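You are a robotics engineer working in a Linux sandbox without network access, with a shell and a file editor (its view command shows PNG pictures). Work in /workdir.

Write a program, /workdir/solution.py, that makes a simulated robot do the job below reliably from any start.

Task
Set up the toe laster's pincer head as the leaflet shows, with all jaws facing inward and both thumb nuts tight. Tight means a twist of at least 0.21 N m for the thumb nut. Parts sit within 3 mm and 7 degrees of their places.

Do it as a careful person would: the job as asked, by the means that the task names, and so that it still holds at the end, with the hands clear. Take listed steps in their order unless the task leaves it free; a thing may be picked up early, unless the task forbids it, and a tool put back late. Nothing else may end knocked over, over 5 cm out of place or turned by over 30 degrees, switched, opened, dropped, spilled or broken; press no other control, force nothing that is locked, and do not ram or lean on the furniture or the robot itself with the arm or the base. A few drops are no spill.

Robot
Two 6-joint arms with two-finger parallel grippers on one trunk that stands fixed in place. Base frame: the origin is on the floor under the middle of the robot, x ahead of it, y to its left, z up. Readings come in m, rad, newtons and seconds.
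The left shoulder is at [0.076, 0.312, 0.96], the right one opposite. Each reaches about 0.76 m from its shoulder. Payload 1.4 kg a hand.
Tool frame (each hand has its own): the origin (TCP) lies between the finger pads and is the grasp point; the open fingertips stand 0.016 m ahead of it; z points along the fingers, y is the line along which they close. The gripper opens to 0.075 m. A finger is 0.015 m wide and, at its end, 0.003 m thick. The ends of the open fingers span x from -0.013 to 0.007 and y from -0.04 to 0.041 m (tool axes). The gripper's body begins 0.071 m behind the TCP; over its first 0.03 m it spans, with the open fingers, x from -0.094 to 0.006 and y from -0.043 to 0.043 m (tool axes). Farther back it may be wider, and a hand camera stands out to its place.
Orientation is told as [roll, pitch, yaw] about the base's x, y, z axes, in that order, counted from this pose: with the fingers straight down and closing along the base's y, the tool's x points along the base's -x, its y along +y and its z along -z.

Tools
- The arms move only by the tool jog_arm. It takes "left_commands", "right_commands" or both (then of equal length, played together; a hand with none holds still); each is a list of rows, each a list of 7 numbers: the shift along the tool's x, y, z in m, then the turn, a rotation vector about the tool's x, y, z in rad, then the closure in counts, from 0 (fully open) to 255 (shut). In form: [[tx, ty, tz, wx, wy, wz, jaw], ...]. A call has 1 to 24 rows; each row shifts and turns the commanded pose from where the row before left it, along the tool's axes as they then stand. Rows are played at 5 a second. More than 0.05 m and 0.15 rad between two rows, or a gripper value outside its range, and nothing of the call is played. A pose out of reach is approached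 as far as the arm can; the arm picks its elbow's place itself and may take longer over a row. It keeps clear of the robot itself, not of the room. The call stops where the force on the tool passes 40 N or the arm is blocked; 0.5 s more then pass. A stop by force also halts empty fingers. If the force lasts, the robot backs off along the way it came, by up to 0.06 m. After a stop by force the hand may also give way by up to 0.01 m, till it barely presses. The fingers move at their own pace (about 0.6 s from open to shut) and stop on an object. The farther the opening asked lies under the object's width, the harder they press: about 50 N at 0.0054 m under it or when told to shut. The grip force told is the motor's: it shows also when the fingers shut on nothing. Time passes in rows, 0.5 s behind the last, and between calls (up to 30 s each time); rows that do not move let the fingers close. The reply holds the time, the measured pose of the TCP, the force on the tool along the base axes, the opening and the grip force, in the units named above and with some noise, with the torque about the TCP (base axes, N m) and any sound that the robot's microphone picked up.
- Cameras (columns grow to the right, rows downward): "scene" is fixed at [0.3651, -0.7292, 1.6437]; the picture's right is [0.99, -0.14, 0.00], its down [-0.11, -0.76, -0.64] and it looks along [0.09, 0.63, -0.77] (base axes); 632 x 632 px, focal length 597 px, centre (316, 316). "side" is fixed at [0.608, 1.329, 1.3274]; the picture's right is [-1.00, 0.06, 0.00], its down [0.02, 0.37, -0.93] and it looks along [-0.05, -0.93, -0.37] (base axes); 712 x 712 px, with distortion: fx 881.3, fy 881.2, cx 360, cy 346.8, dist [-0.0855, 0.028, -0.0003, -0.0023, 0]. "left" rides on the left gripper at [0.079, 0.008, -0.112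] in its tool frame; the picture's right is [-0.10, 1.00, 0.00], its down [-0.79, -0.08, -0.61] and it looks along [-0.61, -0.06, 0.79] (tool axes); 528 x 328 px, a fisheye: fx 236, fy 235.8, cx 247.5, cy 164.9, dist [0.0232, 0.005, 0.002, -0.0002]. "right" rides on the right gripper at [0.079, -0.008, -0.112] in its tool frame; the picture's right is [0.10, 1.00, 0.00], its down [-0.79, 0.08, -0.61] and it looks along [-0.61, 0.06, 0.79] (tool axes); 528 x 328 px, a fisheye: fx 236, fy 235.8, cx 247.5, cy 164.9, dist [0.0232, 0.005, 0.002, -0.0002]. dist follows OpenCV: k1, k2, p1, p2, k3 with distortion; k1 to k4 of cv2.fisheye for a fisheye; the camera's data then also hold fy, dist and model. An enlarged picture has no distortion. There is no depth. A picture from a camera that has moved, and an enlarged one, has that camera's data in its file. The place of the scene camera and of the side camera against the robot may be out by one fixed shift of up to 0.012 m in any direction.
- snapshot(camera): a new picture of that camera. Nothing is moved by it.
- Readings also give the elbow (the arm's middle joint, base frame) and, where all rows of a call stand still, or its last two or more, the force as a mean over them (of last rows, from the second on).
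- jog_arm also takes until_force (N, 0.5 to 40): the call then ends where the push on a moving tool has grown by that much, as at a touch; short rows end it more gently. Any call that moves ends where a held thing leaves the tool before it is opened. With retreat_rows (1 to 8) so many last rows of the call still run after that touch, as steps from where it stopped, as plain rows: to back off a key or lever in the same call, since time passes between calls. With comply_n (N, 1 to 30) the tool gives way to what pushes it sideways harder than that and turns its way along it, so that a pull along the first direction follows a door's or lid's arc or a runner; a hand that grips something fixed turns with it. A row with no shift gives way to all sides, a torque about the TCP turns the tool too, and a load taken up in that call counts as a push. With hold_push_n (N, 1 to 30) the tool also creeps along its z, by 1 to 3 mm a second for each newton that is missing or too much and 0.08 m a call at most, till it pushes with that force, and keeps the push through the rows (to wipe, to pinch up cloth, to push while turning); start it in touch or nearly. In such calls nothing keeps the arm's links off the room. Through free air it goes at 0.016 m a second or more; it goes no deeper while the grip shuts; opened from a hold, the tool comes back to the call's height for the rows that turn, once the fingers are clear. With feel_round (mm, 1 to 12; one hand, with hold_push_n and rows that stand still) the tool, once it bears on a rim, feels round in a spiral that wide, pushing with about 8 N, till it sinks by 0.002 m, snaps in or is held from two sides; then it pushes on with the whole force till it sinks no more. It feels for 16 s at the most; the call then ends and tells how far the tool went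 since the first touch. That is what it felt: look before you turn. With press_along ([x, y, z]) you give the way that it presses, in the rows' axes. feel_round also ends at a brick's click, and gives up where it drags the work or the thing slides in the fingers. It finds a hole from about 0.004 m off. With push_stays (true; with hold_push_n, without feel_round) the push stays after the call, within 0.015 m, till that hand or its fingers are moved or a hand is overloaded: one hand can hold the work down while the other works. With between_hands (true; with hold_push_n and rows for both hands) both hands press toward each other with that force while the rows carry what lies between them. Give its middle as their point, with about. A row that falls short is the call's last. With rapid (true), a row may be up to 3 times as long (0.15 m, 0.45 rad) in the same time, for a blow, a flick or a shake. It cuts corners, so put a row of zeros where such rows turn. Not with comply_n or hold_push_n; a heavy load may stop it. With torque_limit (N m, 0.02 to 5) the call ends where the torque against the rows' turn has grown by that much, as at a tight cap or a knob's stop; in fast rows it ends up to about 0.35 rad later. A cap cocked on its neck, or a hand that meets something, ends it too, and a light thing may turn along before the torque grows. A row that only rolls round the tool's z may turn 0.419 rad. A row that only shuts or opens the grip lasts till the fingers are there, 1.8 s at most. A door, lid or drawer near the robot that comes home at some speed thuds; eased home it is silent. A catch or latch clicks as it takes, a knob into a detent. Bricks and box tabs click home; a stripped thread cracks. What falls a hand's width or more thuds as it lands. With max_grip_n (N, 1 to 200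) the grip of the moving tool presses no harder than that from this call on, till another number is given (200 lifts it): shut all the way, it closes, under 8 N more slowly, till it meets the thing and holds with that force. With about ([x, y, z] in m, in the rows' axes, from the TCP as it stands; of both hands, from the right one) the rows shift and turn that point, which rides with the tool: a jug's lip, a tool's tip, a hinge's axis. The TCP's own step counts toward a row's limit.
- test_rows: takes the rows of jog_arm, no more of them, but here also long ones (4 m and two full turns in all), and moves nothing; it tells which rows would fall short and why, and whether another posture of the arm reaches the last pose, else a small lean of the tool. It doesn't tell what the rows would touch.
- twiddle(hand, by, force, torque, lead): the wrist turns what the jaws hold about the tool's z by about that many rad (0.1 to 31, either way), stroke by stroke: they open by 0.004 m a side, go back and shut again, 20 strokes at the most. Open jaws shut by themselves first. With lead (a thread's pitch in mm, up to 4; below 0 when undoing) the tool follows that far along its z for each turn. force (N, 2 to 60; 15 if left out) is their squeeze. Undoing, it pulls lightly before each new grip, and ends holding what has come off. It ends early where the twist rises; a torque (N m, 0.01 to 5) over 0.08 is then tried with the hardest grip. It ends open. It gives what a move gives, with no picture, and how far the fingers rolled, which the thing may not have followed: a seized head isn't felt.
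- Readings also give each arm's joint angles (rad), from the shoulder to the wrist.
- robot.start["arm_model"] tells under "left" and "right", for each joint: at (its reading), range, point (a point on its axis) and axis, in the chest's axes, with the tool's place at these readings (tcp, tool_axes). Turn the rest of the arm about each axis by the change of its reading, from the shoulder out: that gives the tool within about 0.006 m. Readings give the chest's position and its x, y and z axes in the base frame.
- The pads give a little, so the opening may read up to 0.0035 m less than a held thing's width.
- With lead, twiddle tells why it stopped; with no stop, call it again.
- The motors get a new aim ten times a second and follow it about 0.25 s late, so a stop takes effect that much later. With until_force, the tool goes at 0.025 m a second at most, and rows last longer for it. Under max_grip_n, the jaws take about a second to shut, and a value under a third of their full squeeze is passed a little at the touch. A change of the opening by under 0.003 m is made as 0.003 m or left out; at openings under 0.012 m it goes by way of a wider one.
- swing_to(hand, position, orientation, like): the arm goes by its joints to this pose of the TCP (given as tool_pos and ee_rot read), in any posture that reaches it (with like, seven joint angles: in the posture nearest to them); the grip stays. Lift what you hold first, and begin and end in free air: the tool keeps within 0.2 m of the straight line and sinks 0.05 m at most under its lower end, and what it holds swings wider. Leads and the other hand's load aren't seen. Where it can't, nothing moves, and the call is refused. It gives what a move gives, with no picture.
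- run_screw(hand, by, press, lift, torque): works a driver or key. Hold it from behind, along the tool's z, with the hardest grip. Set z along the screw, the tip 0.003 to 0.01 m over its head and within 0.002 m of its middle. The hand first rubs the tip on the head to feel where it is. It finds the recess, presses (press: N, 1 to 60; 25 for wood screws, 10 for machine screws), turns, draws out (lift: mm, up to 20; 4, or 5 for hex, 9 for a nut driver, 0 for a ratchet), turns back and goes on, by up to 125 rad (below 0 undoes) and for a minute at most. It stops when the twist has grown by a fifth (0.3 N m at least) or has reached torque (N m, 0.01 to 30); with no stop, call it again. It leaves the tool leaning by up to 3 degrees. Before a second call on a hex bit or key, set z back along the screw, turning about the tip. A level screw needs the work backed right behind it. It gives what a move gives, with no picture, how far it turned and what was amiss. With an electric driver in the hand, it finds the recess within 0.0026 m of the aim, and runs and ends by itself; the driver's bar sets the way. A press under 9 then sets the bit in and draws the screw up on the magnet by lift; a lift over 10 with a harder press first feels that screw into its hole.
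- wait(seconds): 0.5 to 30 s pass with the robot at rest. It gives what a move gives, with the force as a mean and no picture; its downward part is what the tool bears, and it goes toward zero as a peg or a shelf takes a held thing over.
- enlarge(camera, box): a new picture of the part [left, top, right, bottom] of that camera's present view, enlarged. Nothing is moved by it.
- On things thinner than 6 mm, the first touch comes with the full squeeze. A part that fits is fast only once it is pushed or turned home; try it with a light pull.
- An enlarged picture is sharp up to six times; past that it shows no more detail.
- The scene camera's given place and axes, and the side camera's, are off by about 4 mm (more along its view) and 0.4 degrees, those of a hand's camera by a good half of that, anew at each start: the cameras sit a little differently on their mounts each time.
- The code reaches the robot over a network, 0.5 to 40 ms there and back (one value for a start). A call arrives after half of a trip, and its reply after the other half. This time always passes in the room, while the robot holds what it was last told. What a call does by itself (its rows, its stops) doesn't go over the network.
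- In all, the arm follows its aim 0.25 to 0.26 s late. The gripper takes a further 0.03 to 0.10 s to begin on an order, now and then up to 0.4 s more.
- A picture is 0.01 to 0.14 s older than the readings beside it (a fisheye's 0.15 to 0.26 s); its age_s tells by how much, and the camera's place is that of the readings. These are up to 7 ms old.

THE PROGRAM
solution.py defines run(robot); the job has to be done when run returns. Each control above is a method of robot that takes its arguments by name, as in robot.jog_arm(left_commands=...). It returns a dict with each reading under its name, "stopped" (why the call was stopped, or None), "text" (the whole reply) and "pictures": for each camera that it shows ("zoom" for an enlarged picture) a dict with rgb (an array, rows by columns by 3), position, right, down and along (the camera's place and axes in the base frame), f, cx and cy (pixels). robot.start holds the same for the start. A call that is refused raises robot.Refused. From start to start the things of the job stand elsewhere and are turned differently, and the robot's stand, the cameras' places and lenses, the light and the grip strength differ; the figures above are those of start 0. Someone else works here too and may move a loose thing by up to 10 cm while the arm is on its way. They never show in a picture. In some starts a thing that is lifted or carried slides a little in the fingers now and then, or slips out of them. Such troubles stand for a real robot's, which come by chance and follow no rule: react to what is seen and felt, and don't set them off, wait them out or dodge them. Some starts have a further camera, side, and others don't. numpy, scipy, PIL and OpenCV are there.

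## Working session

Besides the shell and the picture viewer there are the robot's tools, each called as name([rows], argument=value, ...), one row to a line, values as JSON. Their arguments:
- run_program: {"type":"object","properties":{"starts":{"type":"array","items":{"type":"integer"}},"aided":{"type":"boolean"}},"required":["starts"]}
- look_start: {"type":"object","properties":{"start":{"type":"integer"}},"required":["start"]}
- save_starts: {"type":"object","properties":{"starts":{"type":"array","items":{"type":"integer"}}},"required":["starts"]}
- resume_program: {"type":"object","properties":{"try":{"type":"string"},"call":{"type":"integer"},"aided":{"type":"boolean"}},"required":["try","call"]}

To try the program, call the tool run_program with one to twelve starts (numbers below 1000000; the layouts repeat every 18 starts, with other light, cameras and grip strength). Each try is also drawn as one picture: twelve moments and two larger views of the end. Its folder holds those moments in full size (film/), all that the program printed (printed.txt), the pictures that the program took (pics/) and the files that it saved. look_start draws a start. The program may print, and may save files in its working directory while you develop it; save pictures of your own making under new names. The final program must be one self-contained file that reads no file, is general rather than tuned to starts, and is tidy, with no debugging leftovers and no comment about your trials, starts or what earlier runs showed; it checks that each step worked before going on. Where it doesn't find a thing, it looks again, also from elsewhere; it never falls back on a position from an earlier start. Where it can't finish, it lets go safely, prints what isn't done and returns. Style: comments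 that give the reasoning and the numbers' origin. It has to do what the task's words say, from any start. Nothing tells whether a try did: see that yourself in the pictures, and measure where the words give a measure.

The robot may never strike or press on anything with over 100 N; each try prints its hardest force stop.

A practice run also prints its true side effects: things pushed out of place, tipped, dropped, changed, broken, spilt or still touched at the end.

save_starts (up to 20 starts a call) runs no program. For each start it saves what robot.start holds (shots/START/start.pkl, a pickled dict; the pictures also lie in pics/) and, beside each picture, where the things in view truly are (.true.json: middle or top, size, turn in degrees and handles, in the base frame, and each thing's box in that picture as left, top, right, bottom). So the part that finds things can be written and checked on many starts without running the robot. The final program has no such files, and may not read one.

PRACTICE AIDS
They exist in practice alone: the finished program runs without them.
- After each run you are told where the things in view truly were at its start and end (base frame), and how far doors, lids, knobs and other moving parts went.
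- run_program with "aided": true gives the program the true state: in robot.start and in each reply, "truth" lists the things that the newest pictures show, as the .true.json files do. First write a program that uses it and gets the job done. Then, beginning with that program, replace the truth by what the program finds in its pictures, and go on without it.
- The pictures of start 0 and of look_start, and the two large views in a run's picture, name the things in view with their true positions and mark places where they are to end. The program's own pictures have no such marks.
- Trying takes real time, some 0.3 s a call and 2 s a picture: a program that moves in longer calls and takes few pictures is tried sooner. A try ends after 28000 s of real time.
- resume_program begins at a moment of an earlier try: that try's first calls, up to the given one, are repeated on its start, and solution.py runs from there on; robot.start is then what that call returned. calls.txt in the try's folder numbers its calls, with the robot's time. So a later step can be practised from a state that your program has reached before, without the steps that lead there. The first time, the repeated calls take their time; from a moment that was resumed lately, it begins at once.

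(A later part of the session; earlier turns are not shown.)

```bash
cd /workdir; cat src/d_arm.py
```

```text
# ================================================================ the arms
# Link lengths and joint ranges are those of robot.start["arm_model"]. The left arm's first and last
# two joints count the other way round.

MIRROR = {'left': -1, 'right': 1}
LOW = np.array([-2.583, -1.536, 0.035, -1.536, 0.035, -2.059])
HIGH = np.array([3.019, 2.059, 3.054, 1.536, 3.107, 2.059])
DOWN = np.diag([-1.0, 1, -1])       # the tool's axes at roll, pitch and yaw zero
FLANGE = frame(DOWN, (-0.044, 0, -0.1663))
AXES = [2, 1, 1, 1, 0, 2]
LINKS = np.array([[0, 0, 0], [0.02, 0, 0], [0, 0, 0.264], [0.245, 0, 0.06], [0, 0, -0.074], [0, 0, 0]])
ZERO = np.array([0, 0, 1, 1, 1, 0]) * np.pi / 2
# Rough masses (kg) and their places on the links: they only shape the sag, whose size is measured.
MASSES = [(0, (0, 0, 0)), (1.0, (0, 0, 0.15)), (0.8, (0.12, 0, 0.05)), (0.45, (0.04, 0, -0.06)),
          (0.35, (0, 0, -0.03)), (0.6, (0, 0, -0.075))]
OPEN = 0.075


def senses(side):
    return np.array([MIRROR[side], 1, 1, 1, -MIRROR[side], -MIRROR[side]])


def shoulder(side):
    return np.array([0.06, -0.3 * MIRROR[side], 0.96])


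def links(side, q):
    """The frames of the six links, for one set of joint angles or a stack of them."""
    angle = (np.asarray(q) - ZERO) * senses(side)
    T, frames = frame(None, shoulder(side)), []
    for j, axis in enumerate(AXES):
        a, b = (axis + 1) % 3, (axis + 2) % 3
        step = np.tile(frame(None, LINKS[j]), angle.shape[:-1] + (1, 1))
        step[..., a, a] = step[..., b, b] = np.cos(angle[..., j])
        step[..., b, a] = np.sin(angle[..., j])
        step[..., a, b] = -step[..., b, a]
        T = T @ step
        frames.append(T)
    return frames


def tool_at(side, q):
    return links(side, q)[5] @ FLANGE


def joints_for(side, T):
    """The joint angles for a tool pose or a stack of them, elbow up; NaN where it is out of reach."""
    R = T[..., :3, :3]
    wrist = T[..., :3, 3] - R @ np.array([0.044, 0, 0.1663]) - shoulder(side)
    swing = np.arctan2(wrist[..., 1], wrist[..., 0])
    c, s = np.cos(swing)[..., None], np.sin(swing)[..., None]
    M = R @ DOWN
    row0, row1 = c * M[..., 0, :] + s * M[..., 1, :], c * M[..., 1, :] - s * M[..., 0, :]
    pitch, lean = np.arctan2(row0[..., 2], M[..., 2, 2]), -np.arcsin(row1[..., 2].clip(-1, 1))
    out = norm(wrist[..., :2]) - 0.02 + 0.074 * np.sin(pitch)
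    up = wrist[..., 2] + 0.074 * np.cos(pitch)
    upper, fore, crank = 0.264, np.hypot(0.245, 0.06), np.arctan2(0.06, 0.245)
    cos = (out ** 2 + up ** 2 - upper ** 2 - fore ** 2) / (2 * upper * fore)
    bend = np.arccos(np.where(np.abs(cos) <= 1, cos, np.nan))
    lift = np.arctan2(out, up) - np.arctan2(fore * np.sin(bend), upper + fore * np.cos(bend))
    angle = np.stack([swing, lift, bend + crank - np.pi / 2, pitch - lift - bend - crank + np.pi / 2, lean,
                      np.arctan2(row1[..., 0], row1[..., 1])], -1)
    return angle * senses(side) + ZERO


def joint_axes(side, frames):
    return [sense * T[..., :3, axis] for sense, T, axis in zip(senses(side), frames, AXES)]


def jacobian(side, q, point):
    frames = links(side, q)
    p = apply(frames[5] @ FLANGE, point)
    return np.array([np.r_[np.cross(a, p - T[:3, 3]), a] for a, T in zip(joint_axes(side, frames), frames)]).T


def gravity_torques(side, q):
    frames = links(side, q)
    moment, mass, torques = 0, 0, []
    for T, axis, (m, at) in list(zip(frames, joint_axes(side, frames), MASSES))[::-1]:
        moment, mass = moment + m * (T @ np.r_[at, 1])[..., :3], mass + m
        arm = moment - mass * T[..., :3, 3]
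        torques.append(9.81 * (arm[..., 0] * axis[..., 1] - arm[..., 1] * axis[..., 0]))
    return np.stack(torques[::-1], -1)


class Arm:
    """One arm. Callers speak of where the tool truly is; this class knows how far the readings are out.

    errors, six of each: the joints' offsets, their sag per N m, their gear play, the nudge of the camera
    on its mount, and that of the whole arm on the trunk. USUAL and SPREAD say what to expect of them."""

    USUAL = np.r_[np.zeros(6), 0, 0.05, 0.15, 0.2, 0.2, 0, 0.13, 0.02, 0, 0.02, 0.04, 0.03, np.zeros(10), -0.6, 0] * DEG
    SPREAD = np.r_[np.full(6, 3 * DEG), np.array([1, 5, 10, 20, 40, 1, 4, 3, 1, 3, 4, 4]) / 100 * DEG,
                   np.full(3, 2.5 * MM), np.full(3, 0.3 * DEG), np.full(3, 15 * MM), np.array([0.5, 0.6, 0.01]) * DEG]

    def __init__(self, robot, side):
        self.robot, self.side = robot, side
        self.errors = self.USUAL.copy()
        self.drift = np.zeros(6)        # the way each joint last went, -1 to 1: the side its play lies on
        self.q = None
        self.note(robot.start)
        self.aim = self.q.copy()        # the joint angles of the commanded pose
        self.lost = True                # the commanded pose is not known for sure
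        self.jaw = 0
        self.load = self.grip = None    # the thing in the hand, and its pose in the tool frame
        self.bench_colour, self.bench_samples = None, []
        # How far friction leaves each joint behind its aim, going down and going up; learnt on the way.
        self.lag = np.array([[4, 14, 7, 10, 8, 7]] * 2) * 0.001
        self.lens = robot.start['pictures'][side]
        self.mount = inv(tool_at(side, self.q)) @ told_pose(self.lens)

    # ---- where it is

    def note(self, reply):
        q = np.delete(np.array(reply[self.side + '_joint angles'], float), 2)    # the third reading is a dummy
        if self.q is not None:
            self.drift = np.clip(self.drift + (q - self.q) / 0.0025, -1, 1)
        self.q, self.reply = q, reply
        self.width = reply[self.side + '_gripper_width']
        return reply

    def bent(self, q, drift):
        """What has to be added to the readings q to get the true joint angles."""
        e = self.errors
        return e[:6] + e[6:12] * gravity_torques(self.side, q) - e[12:18] * drift

    @property
    def joints(self):
        return self.q + self.bent(self.q, self.drift)

    @property
    def base(self):
        return nudged(np.eye(4), self.errors[24:], shoulder(self.side))

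    def links(self, joints):
        base = self.base
        return [base @ T for T in links(self.side, joints)]

    def tool_at(self, joints):
        return self.base @ tool_at(self.side, joints)

    def joints_for(self, T):
        return joints_for(self.side, inv(self.base) @ T)

    @property
    def tool(self):
        return self.tool_at(self.joints)

    def camera_on_tool(self):
        return nudged(self.mount, self.errors[18:24])

    def slack(self, joints):
        """How far (rad) a posture is from the nearest joint stop or from a straight elbow; < 0 if beyond."""
        q = joints - self.errors[:6]
        room = np.minimum(np.minimum(q - LOW, HIGH - q).min(-1), np.minimum(q, joints)[..., 2] - 0.42)
        return np.nan_to_num(room, nan=-1)

    def solve(self, T, slack=0.03):
        joints = self.joints_for(T)
        return joints if np.all(self.slack(joints) > slack) else None

    # ---- looking

    def look(self, point, radius):
        """An enlarged picture of what lies within `radius` of the point, or None if that is out of view."""
        camera, lens = self.tool @ self.camera_on_tool(), self.lens
        c = apply(inv(camera), point)
        if c[2] < 0.3 * norm(c):
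            return None
        off_axis = np.arccos(c[2] / norm(c))
        u, v = [lens['cx'], lens['cy']] + lens['f'] * off_axis * (1 + lens['dist'][0] * off_axis ** 2) * unit(c[:2])
        box = box_around(u, v, lens['f'] * np.arctan(radius / norm(c)), lens)
        if box is None:
            return None
        view = View(self.robot.enlarge(camera=self.side, box=box)['pictures']['zoom'], camera)
        view.camera = self
        return view

    def hand(self):
        """The hand as (solid, pose) pairs."""
        T = self.tool
        return [(FINGERS[s], shifted(T, s * self.width / 2 * T[:3, 1])) for s in (1, -1)] + [(PALM, T)]

    def body(self):
        frames = self.links(self.joints)
        return self.hand() + [(HAND_CAMERA, self.tool), (WRIST, frames[4]), (FOREARM, frames[2]), (UPPER_ARM, frames[1])]

    # ---- moving

    def send(self, rows, **options):
        for k in range(0, len(rows), 24):
            reply = self.note(self.robot.jog_arm(**{self.side + '_commands': rows[k:k + 24]}, **options))
            if reply['stopped']:
                self.aim, self.lost = self.q.copy(), True
                return False
        return True

    def play(self, aims, rest=1, **options):
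        """Commands these joint angles one a row, and then `rest` rows for the arm to come to rest."""
        rows, T = [], tool_at(self.side, self.aim)
        for aim in np.clip(aims, LOW + 0.003, HIGH - 0.003):
            whole = gap(tool_at(self.side, aim), T)
            # A row may be 0.05 m and 0.15 rad long.
            n = int(max(norm(whole[:3]) / 0.045, norm(whole[3:]) / 0.135)) + 1
            for following in tool_at(self.side, np.linspace(self.aim, aim, n + 1)[1:]):
                rows.append([*map(float, gap(inv(T) @ following, np.eye(4))), self.jaw])
                T = following
            self.aim = aim
        return self.send(rows + [[0] * 6 + [self.jaw]] * rest, **options)

    def take_bearings(self):
        """Rows only add to the commanded pose, and a stop changes that; a swing to where the tool
        already is sets it anew."""
        if self.lost:
            T = tool_at(self.side, self.q)
            turn = Rotation.from_matrix(T[:3, :3] @ DOWN).as_euler('xyz')
            try:
                aim = self.q.copy()
                self.note(self.robot.swing_to(hand=self.side, position=T[:3, 3].tolist(), orientation=turn.tolist(),
                                              like=np.insert(self.q, 2, 0).tolist()))
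                self.aim, self.lost = aim, False
            except self.robot.Refused:
                pass

    def follow(self, path, pace=0.03, rest=1, **options):
        """Goes through these true postures at up to `pace` m a row, easing in and out. Each joint's aim
        runs ahead by its lag, so that friction does not bend the path."""
        path = np.vstack([self.joints, path])
        path = np.vstack([path[:1]] + [np.linspace(a, b, 6)[1:] for a, b in zip(path, path[1:])])
        tips = tool_at(self.side, path)[:, :3, 3]
        rows = np.r_[0, np.cumsum(np.maximum(norm(np.diff(tips, axis=0)) / pace, norm(np.diff(path, axis=0)) / (4.5 * pace)))]
        n = int(rows[-1] + min(rows[-1], 2)) + 1
        speed = np.minimum(np.minimum(np.arange(n) + 1, n - np.arange(n)), 3)
        at = np.r_[0, np.cumsum(speed)] / speed.sum() * rows[-1]
        path = np.stack([np.interp(at, rows, column) for column in path.T], -1)
        aims, lead, drift = [], self.aim - self.q, self.drift
        for before, joints in zip(path, path[1:]):
            step = joints - before
            lead, drift = np.clip(lead + 8 * step, -self.lag[0], self.lag[1]), np.clip(drift + step / 0.0015, -1, 1)
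            aims.append(joints - self.bent(joints - self.errors[:6], drift) + lead)
        start = self.q
        done = self.play(aims, rest, **options)
        way = np.sign(path[-1] - path[max(-4, -len(path))])
        self.learn_lag(way * (way * (self.q - start) > 0.02) * done)
        return done

    def learn_lag(self, way):
        for j in np.flatnonzero(way):
            behind = way[j] * (self.aim[j] - self.q[j])
            if -0.01 < behind < 0.03:
                k = int(way[j] > 0)
                self.lag[k, j] = max(0.001, 0.75 * self.lag[k, j] + 0.25 * behind)

    def line(self, goal, pace=0.012, **options):
        """Goes straight to the pose; False if that is out of reach or the arm was stopped."""
        T = self.tool
        whole = gap(goal, T)
        n = int(max(norm(whole[:3]) / 0.008, norm(whole[3:]) / 0.05)) + 1
        path = self.solve(np.array([nudged(T, whole * (k + 1) / n) for k in range(n)]), -0.01)
        return path is not None and self.follow(path, pace, **options)

    def inch(self, miss, point, care=(1, 1, 1), rest=0):
        """One small step to take out the miss (a nudge at that point of the tool). Each joint that has to
        break loose lands some 2 mrad off, so only those that do more good than that are moved.
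        care: the weight of a mm along x, y and z; a degree counts as a mm and a half."""
        W = np.r_[np.divide(care, MM), np.full(3, 1.5 / DEG)]
        J, miss = W[:, None] * jacobian(self.side, self.joints, point), W * miss
        best = (np.inf, None)
        for choice in range(1, 64):
            free = (choice >> np.arange(6)) % 2 == 1
            step = np.zeros(6)
            step[free] = np.linalg.solve(J[:, free].T @ J[:, free] + np.eye(free.sum()) / 0.05 ** 2, J[:, free].T @ miss)
            cost = norm(J @ step - miss) ** 2 + (J[:, free] ** 2).sum() * 0.0015 ** 2
            if cost < best[0]:
                best = (cost, step)
        step, way = best[1], np.sign(best[1])
        lead, lag = self.aim - self.q, np.where(way > 0, self.lag[1], self.lag[0])
        play = self.errors[12:18] * (way - self.drift) * (way != 0)
        lead = np.where(way != 0, way * np.maximum(0.8 * lag, way * lead), np.clip(lead, -0.4 * self.lag[0], 0.4 * self.lag[1]))
        return self.play([self.q + step + play + lead], rest)

    def settle(self, goal, point=(0, 0, 0), within=0.7, care=(1, 1, 0.6), tries=8):
        """Inches on till that point of the tool is within so many mm of where the goal has it."""
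        for _ in range(tries):
            miss = gap(goal, self.tool, point)
            if norm(miss[:3] * care) < within * MM and norm(miss[3:]) < max(within, 0.7) * DEG:
                return True
            if not self.inch(miss, point, care):
                break
        return False

    def sink(self, goal, point, step=3 * MM):
        """Inches straight down till that point of the tool is at the goal; gives how far short it stuck."""
        stalls = 0
        while True:
            miss = gap(goal, self.tool, point)
            left, miss[2] = -miss[2], max(miss[2], -step)
            if left < 1 * MM or stalls == 3 or not self.inch(miss, point):
                return max(left, 0)
            stalls = stalls + 1 if left + gap(goal, self.tool, point)[2] < -0.25 * miss[2] else 0

    def rest(self):
        self.note(self.robot.wait(seconds=0.5))

    def open_to(self, width, **options):
        self.jaw = int(np.clip(round(255 * (1 - width / OPEN)), 0, 255))
        return self.send([[0] * 6 + [self.jaw]] * 2, **options)


class Gauge:
    """Works out the head's place and both arms' errors from what the hand cameras have seen: the head,
    which stays where it is, and loose things, of which it is known that they rest on the level bench."""

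    def __init__(self, arms, head, middle):
        self.arms, self.head, self.middle = arms, head, middle
        self.guess = np.r_[head[:2, 3], heading(head)]
        self.sightings = []

    def add(self, arm, view, fit, loose=None):
        """loose: the middle of that thing and its pose set down flat, if it is not the head."""
        # The fit's own scatter, plus what the error model and the shapes leave over.
        rest = leeway(0.6, 0.1) if loose is None else leeway([30, 30, 1.5], [0.5, 0.5, 30])
        weight = np.linalg.inv(np.linalg.inv(fit.weight + leeway(50, 20)) + np.linalg.inv(rest))
        self.sightings.append((arm, arm.q, arm.drift, inv(view.pose) @ fit.pose, weight, loose))
        for _ in range(4 if len(self.sightings) < 20 else 1):
            self.improve()

    def improve(self):
        """One Gauss-Newton step on the head's x, y and heading and on the arms' errors."""
        def turning(lever):
            return np.block([[np.eye(3), np.cross(lever, np.eye(3))], [np.zeros((3, 3)), np.eye(3)]])

        x = np.concatenate([self.head[:2, 3], [heading(self.head)]] + [arm.errors for arm in self.arms])
        # The fixed camera that first showed the head may be 12 mm and 0.4 degrees out.
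        weights = np.r_[8 * MM, 8 * MM, 0.5 * DEG, Arm.SPREAD, Arm.SPREAD] ** -2
        H, b = np.diag(weights), weights * (np.r_[self.guess, Arm.USUAL, Arm.USUAL] - x)
        for arm, q, drift, seen, weight, loose in self.sightings:
            middle, place = loose or (self.middle, self.head)
            joints = q + arm.bent(q, drift)
            tool, camera = arm.tool_at(joints), arm.camera_on_tool()
            point = apply(camera @ seen, middle)
            by_joint, J = jacobian(arm.side, joints, point), np.zeros((6, len(x)))
            first = 3 + len(arm.errors) * self.arms.index(arm)
            J[:, first:first + len(arm.errors)] = np.c_[
                by_joint, by_joint * gravity_torques(arm.side, q), -by_joint * drift,
                np.kron(np.eye(2), tool[:3, :3]) @ turning(point - camera[:3, 3]), turning(apply(tool, point) - shoulder(arm.side))]
            if loose is None:
                J[[0, 1, 5], [0, 1, 2]] = -1
            miss = gap(place, tool @ camera @ seen, middle)
            weight = weight / np.sqrt(1 + miss @ weight @ miss / 20)    # a wild sighting counts for less
            H += J.T @ weight @ J
            b += J.T @ weight @ miss
        x += np.linalg.solve(H, b)
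        self.head = frame(rot_z(x[2]), (x[0], x[1], BENCH))
        for arm, errors in zip(self.arms, x[3:].reshape(2, -1)):
            arm.errors = errors
```

```bash
cd /workdir; cat src/e_kit.py src/f_plan.py
```

```text
# ================================================================ kinds of things

def ramp(x, zero, one):
    return np.clip((x - zero) / (one - zero), 0, 1)


# How much a pixel has a thing's colour, told against the bench so that a camera's cast drops out:
# a is the logarithm of red over green, b of green over blue, and light of the brightness.
COLOURS = {
    'red': lambda a, b, light: ramp(a, 0.2, 0.45) * ramp(b, 0.25, 0.05),
    'yellow': lambda a, b, light: ramp(b, 0.15, 0.4) * ramp(a, -0.4, -0.25),
    'green': lambda a, b, light: ramp(a, -0.2, -0.35) * ramp(b, -0.25, -0.1),
    'cream': lambda a, b, light: ramp(light, 0.1, 0.3) * ramp(a, 0, -0.06) * ramp(b - 1.7 * a, -0.05, 0.05),
    'wood': lambda a, b, light: ramp(light, -0.1, 0.15) * ramp(b, 0, 0.08) * ramp(b, 0.45, 0.3) * ramp(a, -0.1, 0),
    'black': lambda a, b, light: ramp(light, -0.15, -0.5) * ramp(b, -0.04, -0.14) * ramp(a + b, -0.8, -0.6),
    'white': lambda a, b, light: ramp(light, 0.1, 0.4) * ramp(b, -0.03, -0.12),
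    'blue': lambda a, b, light: ramp(a + b, -0.6, -0.9) * ramp(b, -0.3, -0.5),
}


class Kind:
    """pinches: where two opposite faces can be gripped, as (middle, axis, width in mm, dislike).
    turns: in how many turns about its z it looks and fits alike."""

    def __init__(self, name, solid, colour, pinches=(), turns=1):
        self.name, self.solid, self.colour = name, solid, colour
        self.alike = np.array([level(0, 0, 0, 360 * k / turns) for k in range(turns)])
        self.grips = Grips(solid, pinches) if pinches else None
        self.rests = resting_poses(solid) if pinches else [np.eye(4)]


def resting_poses(solid):
    """The ways a solid can lie on a level top at height zero, upright first."""
    weight = solid.skin(2).mean(0)
    hull, poses, downs = ConvexHull(solid.corners), [np.eye(4)], [-EZ]
    planes = hull.equations
    for plane in planes[np.argsort(-(planes[:, :3] @ weight + planes[:, 3]))]:
        foot = weight - (plane[:3] @ weight + plane[3]) * plane[:3]
        if (planes[:, :3] @ foot + planes[:, 3]).max() < 1e-6 and (np.array(downs) @ plane[:3]).max() < np.cos(40 * DEG):
            downs.append(plane[:3])
            R = swing_onto(plane[:3], -EZ)
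            poses.append(frame(R, [*(-R @ weight)[:2], -plane[3]]))
    return poses


class Grips:
    """All the ways to hold a solid: the tool's pose in its frame, the opening, and a dislike."""

    def __init__(self, solid, pinches):
        # Where on the pads (tool x and z) the pinch lies. The nearer to their end at z = 16 mm, the less
        # of them bears; only their very corners reach a flat thing on the bench at a slant.
        spots = [(-1, 2, 0), (-1, 8, 0.25), (0.5, 13, 0.7)]
        if np.ptp(solid.corners[:, 2]) < 18 * MM:
            spots += [(4.5, 14, 0.9), (-3.5, 14, 0.9)]
        skin, rows = solid.skin(2), []
        heights, backs = np.array(FINGER)[::-1, :2].T * MM
        for middle, axis, width, dislike in pinches:
            middle, axis = np.array(middle) * MM, unit(np.array(axis, float))
            down = unit(axis[2] * axis - EZ) if abs(axis[2]) < 0.9 else EX
            for y in (axis, -axis):
                for pitch in np.arange(0, 360, 10) * DEG:
                    R = rot(y * pitch) @ np.array([np.cross(y, down), y, down]).T
                    for across, ahead, shallow in spots:
                        T = frame(R, middle - R @ np.array([across, 0, ahead]) * MM)
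                        px, py, pz = apply(inv(T), skin).T
                        between = (pz < 18 * MM) & (px < 10 * MM) & (px > np.interp(pz, heights, backs) - 2 * MM)
                        palm = (pz < -50 * MM) & (px < 14 * MM) & (px > -101 * MM) & (abs(py) < 47 * MM)
                        camera = (pz < -100 * MM) & (px < 110 * MM) & (abs(py) < 26 * MM)
                        if abs(py[between]).max() < (width / 2 + 1.5) * MM and not (palm | camera).any():
                            rows.append((T, width * MM, dislike + shallow))
        self.poses, self.widths, self.dislikes = (np.array(column) for column in zip(*rows))


def pincer_kind(name, width, colour):
    lean = 21.5 * DEG   # the mean of the jaws' front and back faces
    return Kind(name, pincer_solid(width), colour,
                [((5, 0, 59), EY, width, 0), ((-1, 0, 59), EY, width, 0.3), ((0, 0, 38), EY, 16, 0.3),
                 ((0, 0, 38), EX, 17.6, 0.4), ((3.7, 0, 57), (np.cos(lean), 0, -np.sin(lean)), 17.5, 0.8)])


HEAD = Kind('head', head_solid(), 'blue')
LEAFLET = Kind('leaflet', leaflet_solid(), 'white')
TOE = pincer_kind('toe pincer', 26, 'red')
CORNER = pincer_kind('corner pincer', 20, 'yellow')
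SIDE = pincer_kind('side pincer', 16, 'black')
PAD = Kind('insole pad', pad_solid(), 'cream',
           [((-12, 0, 10), EY, 47.5, 0), ((-12, 0, 14), EY, 47.5, 0.2), ((0, 0, 10), EZ, 20, 0)])
GUIDE = Kind('last guide', guide_solid(), 'yellow',
             [((-2, 0, 24), EY, 54, 0), ((0, 0, 13), EX, 28, 0.2), ((0, 0, 10), EZ, 20, 0.5)])
PLATE = Kind('wiper plate', plate_solid(), 'green',
             [((26, -8, 5), EY, 48, 0), ((112.5, -35.9, 5), (0.626, 0.78, 0), 50.3, 0.2)])
NUT = Kind('thumb nut', nut_solid(), 'yellow', [((0, 0, 10.5), EY, 29.6, 0)], turns=24)
HOLDER_SOCKETS = {Kind('pincer holder', holder_solid(places), 'wood', turns=2): places
                  for places in ((-55, 0, 55), (-69, -23, 23, 69))}
IN_HOLDER = 6       # mm from the bench to the foot of a pincer in a holder


class Seat:
    """A part's place in the head's frame, and how far (mm) it goes down there once it has entered."""

    def __init__(self, kind, pose, depth):
        self.kind, self.pose, self.depth = kind, pose, depth * MM
        self.thing = None


def leaflet_steps():
    pincers = [Seat(kind, level(x, y, 12, turn + 180), 18)
               for kind, (x, y, turn) in zip([TOE] + [CORNER] * 2 + [SIDE] * 4, SOCKETS)]
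    turned_over = frame(np.diag([1.0, -1, -1]), (0, 0, 10 * MM))
    return (pincers + [Seat(PAD, level(-4, 0, 50), 12.6), Seat(GUIDE, level(-95, 0, 40), 12.6),
                       Seat(PLATE, level(-38, 112, 88), 19), Seat(PLATE, level(-38, -112, 88) @ turned_over, 19)]
            + [Seat(NUT, level(-38, y, 98), 9) for y in (112, -112)])


class Thing:
    def __init__(self, kind, pose):
        self.kind, self.pose = kind, pose
        self.seated = False

    @property
    def middle(self):
        return apply(self.pose, self.kind.solid.middle)


# ================================================================ planning

class Relief:
    """The heights of all that stands on the bench, on a 2 mm grid. What is clear of it is also free
    to rise straight up."""

    CELL, ORIGIN, SHAPE = 2 * MM, np.array([-0.2, -1.0]), (700, 1000)
    # Margins beside and above things, in mm: four for work among the parts, and one for travel.
    BARE, TIGHT, FAIR, AMPLE, TRAVEL = (0, 1.4), (2, 1.4), (4, 1.4), (8, 1.4), (16, 14)

    def __init__(self, solids, floor=BENCH):
        self.heights = np.full(self.SHAPE, floor, np.float32)
        for solid, T in [(TRUNK, np.eye(4))] + solids:
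            P = apply(T, solid.skin(1.5 if solid.radius < 0.22 else 2.5))
            np.maximum.at(self.heights.ravel(), self.cells(P), P[:, 2].astype(np.float32))
        self.swollen = {}

    def cells(self, P):
        i = ((P[..., 0] - self.ORIGIN[0]) / self.CELL).astype(np.int32).clip(0, self.SHAPE[0] - 1)
        j = ((P[..., 1] - self.ORIGIN[1]) / self.CELL).astype(np.int32).clip(0, self.SHAPE[1] - 1)
        return i * self.SHAPE[1] + j

    def clear(self, P, margin):
        """Are all the points (along the last axis but one) that far from everything?"""
        if margin not in self.swollen:
            disc = cv2.getStructuringElement(cv2.MORPH_ELLIPSE, (margin[0] + 1,) * 2)
            self.swollen[margin] = cv2.dilate(self.heights, disc).ravel() + margin[1] * MM
        return (P[..., 2] > self.swollen[margin][self.cells(P)]).all(-1)


def swollen_skin(solid, step, by):
    return np.vstack([P + by * MM * np.sign(P - P.mean(0)) for P in (p.skin(step * MM) for p in solid.prisms)])


# The arm as points: dense at the fingertips, sparse and with some mm to spare farther up.
FINGER_POINTS = np.vstack([p.skin(step * MM) for p, step in zip(FINGERS[1].prisms, (4, 5, 8, 11, 14, 20))])
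HAND_POINTS = np.vstack([swollen_skin(PALM, 16, 3), swollen_skin(HAND_CAMERA, 10, 3)])
WRIST_POINTS, FOREARM_POINTS = swollen_skin(WRIST, 25, 6), swollen_skin(FOREARM, 45, 6)


def arm_points(arm, joints, opening, load=None):
    """For a stack of postures: points all over the arm and on its load (points in the tool frame)."""
    frames = arm.links(joints)
    T = frames[5] @ FLANGE
    aside = np.reshape(opening, (-1, 1, 1)) / 2 * T[:, None, :3, 1]
    parts = [apply(T, FINGER_POINTS) + aside, apply(T, FINGER_POINTS * [1, -1, 1]) - aside, apply(T, HAND_POINTS),
             apply(frames[4], WRIST_POINTS), apply(frames[2], FOREARM_POINTS)]
    return np.concatenate(parts + ([] if load is None else [apply(T, load)]), 1)


def backed(T, by):
    """The tool pose drawn back along its fingers."""
    return shifted(T, -by * T[..., :3, 2])


APPROACH = 0.045        # the fingers come in along their length from this far off
LIFT = 0.03             # a part rises by this much before it goes sideways: sockets are 18 mm deep
TO_PICK, TO_LET_GO = 0.011, 0.006    # how much wider than the part the fingers stand


def grip_costs(arm, kind, pose, relief, spare, among=None):
    """What each grip costs on a thing at that pose, with the fingers `spare` wider than it (inf where it
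    can't be done), and the pose it is best taken at among those that are alike."""
    grips = kind.grips
    tools = (pose @ kind.alike)[:, None] @ grips.poses
    costs = np.full(tools.shape[:2], np.inf)
    possible = tools[..., 2, 2] < -0.25
    k = np.nonzero(possible if among is None else possible & among)
    ways = [tools[k], backed(tools[k], APPROACH / 3), backed(tools[k], APPROACH), shifted(tools[k], LIFT * EZ)]
    joints = arm.joints_for(np.array(ways))
    slack = arm.slack(joints).min(0, initial=9)
    tilt = np.arccos(-ways[0][:, 2, 2].clip(-1, 1))
    cost = grips.dislikes[k[1]] + 0.6 * (tilt / (45 * DEG)) ** 2 + 1.2 * ramp(slack, 0.35, 0.05) ** 2
    opening = np.minimum(grips.widths[k[1]] + spare, OPEN)
    for some in np.array_split(np.flatnonzero(slack > 0.06), len(slack) // 300 + 1):
        P = np.concatenate([arm_points(arm, q[some], opening[some]) for q in joints[:3]], 1)
        for margin, extra in ((Relief.BARE, 3), (Relief.TIGHT, 1.2), (Relief.FAIR, 0.4), (Relief.AMPLE, 0)):
            ok = relief.clear(P, margin)
            some, P = some[ok], P[ok]
            costs[k[0][some], k[1][some]] = cost[some] + extra
    return costs.min(0), (pose @ kind.alike)[costs.argmin(0)]


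class Move:
    """One pick and place: the thing, taken as lying at `start`, goes to `end` in that grip."""

    def __init__(self, cost, arm, thing, grip, start, end, last):
        self.cost, self.arm, self.thing, self.start, self.end, self.last = cost, arm, thing, start, end, last
        self.grip, self.width = thing.kind.grips.poses[grip], thing.kind.grips.widths[grip]


STOP_COST = 3.0         # a stop on the bench is worth as much as a grip that is poor in every way


def plan(arms, thing, goal, relief, stops=(), shunned=0):
    """The first move of the cheapest way to the goal, by up to three of the stops; None if there is none."""
    kind, count = thing.kind, len(thing.kind.grips.poses)

    def both_arms(pose, spare, among=None):
        found = [grip_costs(arm, kind, pose, relief, spare, None if among is None else among[n * count:(n + 1) * count])
                 for n, arm in enumerate(arms)]
        return np.concatenate([f[0] for f in found]), np.concatenate([f[1] for f in found])

    first, starts = both_arms(thing.pose, TO_PICK)
    first = first + shunned
    last, ends = both_arms(goal, TO_LET_GO)
    last = 1.5 * last       # the seat is where precision counts
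    options = [(first + last, ends, True)]
    if len(stops) and np.isfinite(first).any() and np.isfinite(last).any():
        for among in (np.isfinite(first) | np.isfinite(last), None):
            at, poses = map(np.array, zip(*[both_arms(stop, TO_PICK, among) for stop in stops]))
            onward = (at + last).min(1)
            for _ in range(2):
                onward = np.minimum(onward, STOP_COST + (at + (at + onward[:, None]).min(0)).min(1))
            options += [(first + at[n] + STOP_COST + onward[n], poses[n], False) for n in range(len(stops))]
            if min(option[0].min() for option in options) < np.inf:
                break
    costs, poses, is_last = min(options, key=lambda option: option[0].min())
    g = costs.argmin()
    return Move(costs[g], arms[g // count], thing, g % count, starts[g], poses[g], is_last) if costs[g] < np.inf else None


def between(a, b, step=0.03):
    return np.linspace(a, b, int(abs(b - a).max() / step) + 2)


def route(arm, goal, relief):
    """Postures that lead to the goal: up out of the clutter, across with room to spare, and down."""
    load = None if arm.load is None else apply(arm.grip, arm.load.kind.solid.skin(7))

    def free(joints, margin):
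        return relief.clear(arm_points(arm, joints, arm.width, load), margin)

    def ways_out(joints):
        T, ways = arm.tool_at(joints), []
        inward = unit((shoulder(arm.side) - T[:3, 3]) * [1, 1, 0])
        steps = np.arange(0, 0.24, 0.012)
        # Straight up is safe by the relief's nature. At full stretch the arm has to draw in or tip up instead.
        paths = [arm.joints_for(np.array([shifted(T, h * d) for h in steps]))
                 for d in (EZ, unit(EZ + 0.5 * inward), unit(EZ + 1.5 * inward), -T[:3, 2])]
        paths.append(joints - np.outer(steps / 0.5, np.eye(6)[1]))
        for n, path in enumerate(paths):
            path = path[:np.argmin(np.r_[True, arm.slack(path[1:]) > 0.02, False])]
            if n:
                path = path[:np.argmin(np.r_[True, free(path, Relief.FAIR)[1:], False])]
            ways += [(steps[k] + 0.03 * (n > 0), path[:k + 1]) for k in np.flatnonzero(free(path, Relief.TRAVEL))[::2]]
        return ways

    ups, downs = ways_out(arm.joints), ways_out(goal)
    pairs = sorted(((a[0] + b[0], a[1], b[1]) for a in ups for b in downs), key=lambda pair: pair[0])
    for tucked in (False, True):
        for _, up, down in pairs[:30] + pairs[30::len(pairs) // 60 + 1]:
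            corners = [up[-1], down[-1]]
            if tucked:
                corners[1:1] = [np.r_[q[0], TUCKED[1:4], q[4:]] for q in corners]
            across = np.vstack([between(a, b) for a, b in zip(corners, corners[1:])])
            if free(across[len(across) // 2][None], Relief.TRAVEL)[0] and free(across, Relief.TRAVEL).all():
                return np.vstack([up, across, down[::-1]])
    return None


# The posture the arms start in, swung outward: high, drawn in, and out of the cameras' way.
TUCKED = np.array([-1.15, 0.09, 1.645, 1.4, np.pi / 2, 0])


def stops_for(thing, relief, ground, goal):
    """Poses on free bench, within the outline `ground`, in which the thing could be put down for a new grip."""
    solid = thing.kind.solid
    grid = np.mgrid[0.2:0.7:0.02, -0.45:0.45:0.02].reshape(2, -1).T
    grid = grid[inside(grid, ground, np.roll(ground, -1, 0))]
    radius = norm((solid.corners - solid.middle)[:, :2]).max()
    taken = relief.heights > BENCH + 2 * MM
    room = cv2.distanceTransform((~taken).astype(np.uint8), cv2.DIST_L2, 3).ravel()[relief.cells(grid)] * relief.CELL
    lying = thing.pose[2, 2] * goal[2, 2] < 0.9
    need = solid.radius if lying else radius
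    # Best are spots that both arms reach with ease, and then those on the way to the goal.
    reach = np.array([norm(grid - shoulder(side)[:2]) for side in MIRROR])
    cramped = 0.15 * ramp(room, need + 0.06, need + 0.015) + 9 * (room < need + 0.015)
    spots = []
    for far in [reach.max(0)] * 3 + [abs(r - 0.36) + 0.3 * norm(grid - goal[:2, 3]) for r in reach]:
        cost = far + cramped + sum(9 * (norm(grid - spot) < 0.06) for spot in spots)
        if cost.min() < 9:
            spots.append(grid[cost.argmin()])
    rests = thing.kind.rests if lying else [max(thing.kind.rests, key=lambda T: T[2, :3] @ goal[2, :3])]
    turns = np.arange(0, 360 / len(thing.kind.alike), 45 if lying else 20)
    poses = [level(0, 0, 0, turn) @ rest for rest in rests for turn in turns]
    return [shifted(T, np.r_[spot - apply(T, solid.middle)[:2], BENCH]) for spot in spots for T in poses]
```

```bash
cd /workdir; cat src/g_world.py src/h_job.py
```

```text
# ================================================================ seeing the bench

class FixedCamera:
    def __init__(self, robot, name):
        self.robot, self.name, self.lens = robot, name, robot.start['pictures'][name]
        self.pose = told_pose(self.lens)
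        self.bench_colour, self.bench_samples = None, []

    def whole(self):
        h, w = self.lens['rgb'].shape[:2]
        return self.enlarged([0, 0, w, h])

    def look(self, point, radius):
        c, lens = apply(inv(self.pose), point), self.lens
        xy = c[:2] / max(c[2], 0.01)
        u, v = [lens['cx'], lens['cy']] + lens['f'] * xy * (1 + lens.get('dist', [0])[0] * xy @ xy)
        box = box_around(u, v, lens['f'] * radius / norm(c), lens)
        return box and self.enlarged(box)

    def enlarged(self, box):
        view = View(self.robot.enlarge(camera=self.name, box=box)['pictures']['zoom'], self.pose)
        view.camera = self
        return view


ON_BENCH = leeway([20, 20, 0.7], [0.3, 0.3, 20])    # a thing that rests on the bench can only slide and turn


class World:
    """What is known of the things on the bench, and the ways to find out more."""

    def __init__(self, robot):
        self.arms = [Arm(robot, side) for side in MIRROR]
        self.cameras = [FixedCamera(robot, name) for name in ('scene', 'side') if name in robot.start['pictures']]
        self.things, self.head = [], None

    def solids(self, but=None):
        held = [arm.load for arm in self.arms]
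        return [(t.kind.solid, t.pose) for t in self.things if t is not but and t not in held]

    def screens(self, view, but=None):
        """All known solids that show in the picture."""
        solids = self.solids(but) + [(TRUNK, np.eye(4))]
        for arm in self.arms:
            solids += arm.hand() if view.camera is arm else arm.body()
            if arm.load not in (None, but):
                solids.append((arm.load.kind.solid, arm.tool @ arm.grip))
        eye, axis = view.pose[:3, 3], view.rays(view.size / 2)
        field = np.arccos((view.rays(view.size * [[0, 0], [0, 1], [1, 0], [1, 1]]) @ axis).min())

        def shows(solid, T):
            to = apply(T, solid.middle) - eye
            return norm(to) < solid.radius or np.arccos(unit(to) @ axis) < field + np.arcsin(solid.radius / norm(to))
        return [pair for pair in solids if shows(*pair)]

    def learn_bench_colour(self, view):
        """From the bare bench round the head."""
        P = apply(self.head.pose, np.mgrid[-0.2:0.15:0.015, -0.45:0.45:0.015, 0:1].reshape(3, -1).T)
        P = P[view.within(view.project(P))]
        for solid, T in self.screens(view):
            P = P[~solid.blocks(apply(inv(T), P + MM * EZ), apply(inv(T), view.pose[:3, 3]))]
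        u, v = view.project(P).astype(int).T
        view.camera.bench_samples += list(np.log(view.soft[v, u] + 8))
        if view.camera.bench_samples:
            view.camera.bench_colour = np.median(view.camera.bench_samples, 0)

    @staticmethod
    def paint(view, colour):
        r, g, b = np.moveaxis(np.log(view.soft + 8) - view.camera.bench_colour, -1, 0)
        return COLOURS[colour](r - g, g - b, g).astype(np.float32)

    def judge(self, view, kind, fit, paint, screens):
        """Scores a fit from 0 to 1 by its edges, by the colour within it, and by the lack of it round it."""
        shape = view.silhouette(kind.solid, fit.pose, painted_only=True)
        width = max(3, int(4 * MM * view.scale(apply(fit.pose, kind.solid.middle))))
        rim = cv2.dilate(shape.astype(np.uint8), np.ones((2 * width + 1,) * 2, np.uint8)) > view.silhouette(kind.solid, fit.pose)
        shares = []
        for mask in (shape, rim):
            v, u = np.nonzero(mask)
            v, u = v[::len(v) // 300 + 1], u[::len(u) // 300 + 1]
            eye = view.pose[:3, 3]
            P = eye + view.rays(np.c_[u, v]) * norm(apply(fit.pose, kind.solid.middle) - eye)
            seen = np.ones(len(P), bool)
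            for solid, T in screens:
                seen &= ~solid.blocks(apply(inv(T), P), apply(inv(T), eye))
            shares.append(paint[v, u][seen].sum() / (seen.sum() + 10))
        fit.fill = shares[0] - shares[1]
        fit.score = fit.match * fit.points / (fit.points + 15) * (0.35 + 0.65 * ramp(fit.fill, 0, 0.6))
        return fit

    def spot(self, view, kind, poses, reach, but=None, prior=ON_BENCH, keep=4):
        """The best fit of the kind in the picture, within `reach` mm of any of these poses."""
        screens, paint = self.screens(view, but), self.paint(view, kind.colour)
        fits = [Fit(poses[0])]
        for T in search(view, kind.solid, poses, reach, paint, screens, keep):
            fit = refine([view], kind.solid, T, prior, screens, reach=4)
            fits.append(self.judge(view, kind, fit, paint, screens))
        return max(fits, key=lambda fit: fit.score)

    # ---- the head

    def find_head(self, camera):
        """Its blue paint gives it away: no other patch of that size on the bench has it."""
        view = camera.whole()
        r, g, b = np.moveaxis(np.log(view.soft + 4), -1, 0)
        blue = (ramp(b - r, 0.3, 0.6) * ramp(b - g, 0.1, 0.25)).astype(np.float32)
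        grid = np.moveaxis(np.mgrid[0.15:0.9:0.005, -0.6:0.6:0.005, 0:1][..., 0], 0, -1) + (BENCH + 0.012) * EZ
        uv = view.project(grid).astype(np.float32)
        share = cv2.blur(cv2.remap(blue, uv[..., 0], uv[..., 1], cv2.INTER_LINEAR), (52, 52))
        at = grid[np.unravel_index(share.argmax(), share.shape)] * [1, 1, 0] + BENCH * EZ
        screens = self.screens(view)
        poses = search(view, HEAD.solid, [frame(rot_z(a * DEG), at) for a in range(-30, 31, 5)], 60, blue, screens, 2)
        return max([refine([view], HEAD.solid, T, leeway([20, 20, 5], [0.5, 0.5, 5]), screens, 10) for T in poses]
                   + [Fit(frame(None, at))], key=lambda fit: fit.match)

    def sight_head(self, view, shift, turn, pose=None):
        """The head as this picture has it, taken to be within so many mm and degrees of where it is known."""
        screens, T = self.screens(view, self.head), self.head.pose if pose is None else pose
        poses = [T]
        if shift > 5:
            eye, axis = view.pose[:3, 3], view.pose[:3, 2]
            rolls = np.arange(-(turn // 2), turn // 2 + 1) * 2 * DEG
            poses = search(view, HEAD.solid, [nudged(T, np.r_[0, 0, 0, axis * a], eye) for a in rolls], shift,
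                           None, screens, 2, on_level=False) or poses
            poses = [refine([view], HEAD.solid, P, leeway(shift, turn), screens, 14).pose for P in poses]
        return max((refine([view], HEAD.solid, P, leeway(shift, turn), screens, 3) for P in poses), key=lambda fit: fit.match)


# ================================================================ the job

class Setback(Exception):
    """A step did not work out; the job looks at how things stand and plans anew."""


class Job:
    def __init__(self, robot):
        self.robot, self.world = robot, World(robot)
        self.arms = self.world.arms
        self.rng = np.random.default_rng(0)
        self.gauge = None

    # ---- getting about

    def relief(self, but=None, floor=BENCH):
        return Relief(self.world.solids(but), floor)

    def travel(self, arm, joints, relief):
        arm.take_bearings()
        path = None if joints is None else route(arm, joints, relief)
        if path is None:
            raise Setback(f'no way for the {arm.side} arm')
        if not arm.follow(path, 0.04):
            raise Setback(f'{arm.side} arm stopped: {arm.reply["stopped"]}')

    def park(self, arm, relief=None):
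        if abs(arm.joints - TUCKED).max() > 0.15:
            self.travel(arm, TUCKED, relief or self.relief())

    def viewpoints(self, arm, target, near, far, relief):
        """Postures, clear of everything, in which the hand camera has the target in its middle."""
        n = 800
        R = (Rotation.from_rotvec(self.rng.normal(0, 0.45, (n, 3)) * [1, 1, 0])
             * Rotation.from_rotvec(np.outer(self.rng.uniform(-np.pi, np.pi, n), EZ))).as_matrix() @ DOWN
        T = np.tile(np.eye(4), (n, 1, 1))
        T[:, :3, :3] = R
        # Aimed a little above the picture's middle, where the fingers are not in the way.
        ahead = apply(arm.mount, np.outer(self.rng.uniform(near, far, n), unit(np.array([0, -0.25, 1]))))
        T[:, :3, 3] = target - (R @ ahead[..., None])[..., 0]
        joints = arm.joints_for(T)
        joints = joints[(arm.slack(joints) > 0.15) & (R[:, 2, 2] < -0.4)]
        return joints[relief.clear(arm_points(arm, joints, arm.width), (30, 30))]

    # ---- gauging the arms

    def gauge_arm(self, arm):
        """Looks at the head from postures as unlike each other as can be."""
        world, relief = self.world, self.relief(floor=BENCH + 0.085)    # no loose part is taller
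        choice = self.viewpoints(arm, world.head.middle, 0.22, 0.4, relief)
        tour = [choice[norm(choice - choice.mean(0)).argmin()]]
        for _ in range(8):
            tour.append(choice[norm(choice[:, None] - np.array(tour)).min(1).argmax()])
        seen = 0
        while tour:
            joints = tour.pop(norm(np.array(tour) - arm.joints).argmin() if seen else 0)
            try:
                self.travel(arm, joints, relief)
            except Setback:
                continue
            view = arm.look(world.head.middle, 0.19)
            # The readings may be 6 degrees out: some 50 mm at this distance.
            fit = world.sight_head(view, *((60, 8) if seen == 0 else (30, 4) if seen < 3 else (12, 1.5)))
            if fit.match > 0.4:
                seen += 1
                self.gauge.add(arm, view, fit)
                world.head.pose = self.gauge.head
                view.pose = arm.tool @ arm.camera_on_tool()
                world.learn_bench_colour(view)
        self.park(arm, relief)
        return seen

    # ---- picking

    def sight(self, arm, thing):
        """The thing as the hand camera has it, if it is about where it was known to be."""
        kind, world = thing.kind, self.world
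        view = arm.look(thing.middle, kind.solid.radius + 0.02)
        if view is None:
            return Fit(thing.pose)
        turns = (0,) if len(kind.alike) > 2 else (0, -7, 7)
        poses = [nudged(thing.pose, np.r_[0, 0, 0, 0, 0, a * DEG], thing.middle) for a in turns]
        fit = world.spot(view, kind, poses, 14, thing, leeway([20, 20, 2.5], [1, 1, 20]))
        return fit

    def pick(self, move):
        arm, thing = move.arm, move.thing
        thing.pose = move.start
        arm.open_to(move.width + TO_PICK)
        self.travel(arm, arm.solve(backed(thing.pose @ move.grip, APPROACH), 0), self.relief())
        fit = self.sight(arm, thing)
        if fit.score < SURE:
            raise Setback(f'the {thing.kind.name} is not where it was')
        if len(thing.kind.alike) > 2:
            fit.pose = fit.pose @ level(0, 0, 0, heading(inv(fit.pose) @ thing.pose) / DEG)
        moved, thing.pose = gap(fit.pose, thing.pose, thing.kind.solid.middle), fit.pose
        tool = thing.pose @ move.grip
        if norm(moved[:3]) > 2 * MM or norm(moved[3:]) > 2 * DEG:
            arm.line(backed(tool, APPROACH - 0.008), rest=0)
        if not arm.line(shifted(tool, 2 * MM * EZ)):
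            raise Setback(f'the fingers did not get to the {thing.kind.name}')
        arm.settle(tool, (0, 0, 0.01), within=1.2, care=(1, 1, 1), tries=4)
        arm.open_to(0, max_grip_n=GRIP_FORCE)
        if abs(arm.width + 1.5 * MM - move.width) > 5 * MM:
            arm.open_to(move.width + TO_PICK)
            arm.line(backed(tool, APPROACH))
            raise Setback(f'the fingers missed the {thing.kind.name}')
        # Shutting squares the part up between the pads.
        grip, planned = inv(arm.tool) @ thing.pose, inv(move.grip)
        pinch = apply(move.grip, (0, 0, 0.008))
        square = swing_onto(grip[:3, :3] @ move.grip[:3, 1], EY)
        grip = nudged(grip, np.r_[0, -apply(grip, pinch)[1], 0, Rotation.from_matrix(square).as_rotvec()], apply(grip, pinch))
        arm.load, arm.grip, arm.held_width = thing, grip, move.width
        if not arm.line(shifted(arm.tool, LIFT * EZ)):
            raise Setback(f'the {thing.kind.name} did not come up')
        self.sight_load(arm)

    def sight_load(self, arm):
        """How the load sits in the fingers. Between the pads it can only slide and swing."""
        thing, tool = arm.load, arm.tool
        solid, T = thing.kind.solid, tool @ arm.grip
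        view = arm.look(apply(T, solid.middle), solid.radius + 0.012)
        prior = leeway([2.5, 0.7, 2.5], [1, 4, 1], tool[:3, :3], tool[:3, 3] - apply(T, solid.middle))
        screens = self.world.screens(view, thing)
        fit = self.world.judge(view, thing.kind, refine([view], solid, T, prior, screens, 3), self.world.paint(view, thing.kind.colour), screens)
        arm.grip = inv(tool) @ fit.pose
        return fit

    # ---- placing

    def let_go(self, arm, pose):
        thing, tool = arm.load, arm.tool
        arm.open_to(arm.held_width + TO_LET_GO)
        thing.pose, arm.load = pose, None
        if not arm.line(backed(tool, APPROACH)):
            arm.line(shifted(tool, LIFT * EZ))

    def put_down(self, move):
        arm = move.arm
        self.travel(arm, arm.solve(shifted(move.end, LIFT * EZ) @ inv(arm.grip), 0), self.relief())
        self.sight_load(arm)
        tool = move.end @ inv(arm.grip)
        arm.line(shifted(tool, 4 * MM * EZ))
        arm.settle(shifted(tool, 3 * MM * EZ), arm.grip[:3, 3], within=1.5, tries=3)
        arm.line(shifted(arm.tool, (tool[2, 3] - arm.tool[2, 3] - 1 * MM) * EZ))
        pose = arm.tool @ arm.grip
        self.let_go(arm, shifted(move.end, (pose - move.end)[:3, 3] * [1, 1, 0]))

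    def insert(self, move, seat):
        arm, world = move.arm, self.world
        place = inv(world.head.pose) @ move.end

        def over(head, height):
            return shifted(head @ place, (seat.depth + height) * EZ) @ inv(arm.grip)

        head = world.head.pose
        self.travel(arm, arm.solve(over(head, 12 * MM), 0), self.relief())
        for height in (4 * MM, 2 * MM):
            self.sight_load(arm)
            view = arm.look(apply(arm.tool, (0.01, 0, 0.05)), 0.13)
            fit = world.sight_head(view, 1.5, 0.3)
            head = fit.pose
            if height > 3 * MM:
                arm.line(over(head, height))
                arm.settle(over(head, height), arm.grip[:3, 3], within=1.2)
        arm.settle(over(head, 2 * MM), arm.grip[:3, 3])
        arm.sink(over(head, -5 * MM), arm.grip[:3, 3])
        arm.line(over(head, -seat.depth + 1 * MM), pace=0.008)
        self.let_go(arm, move.end)


SURE = 0.22
GRIP_FORCE = 40
```

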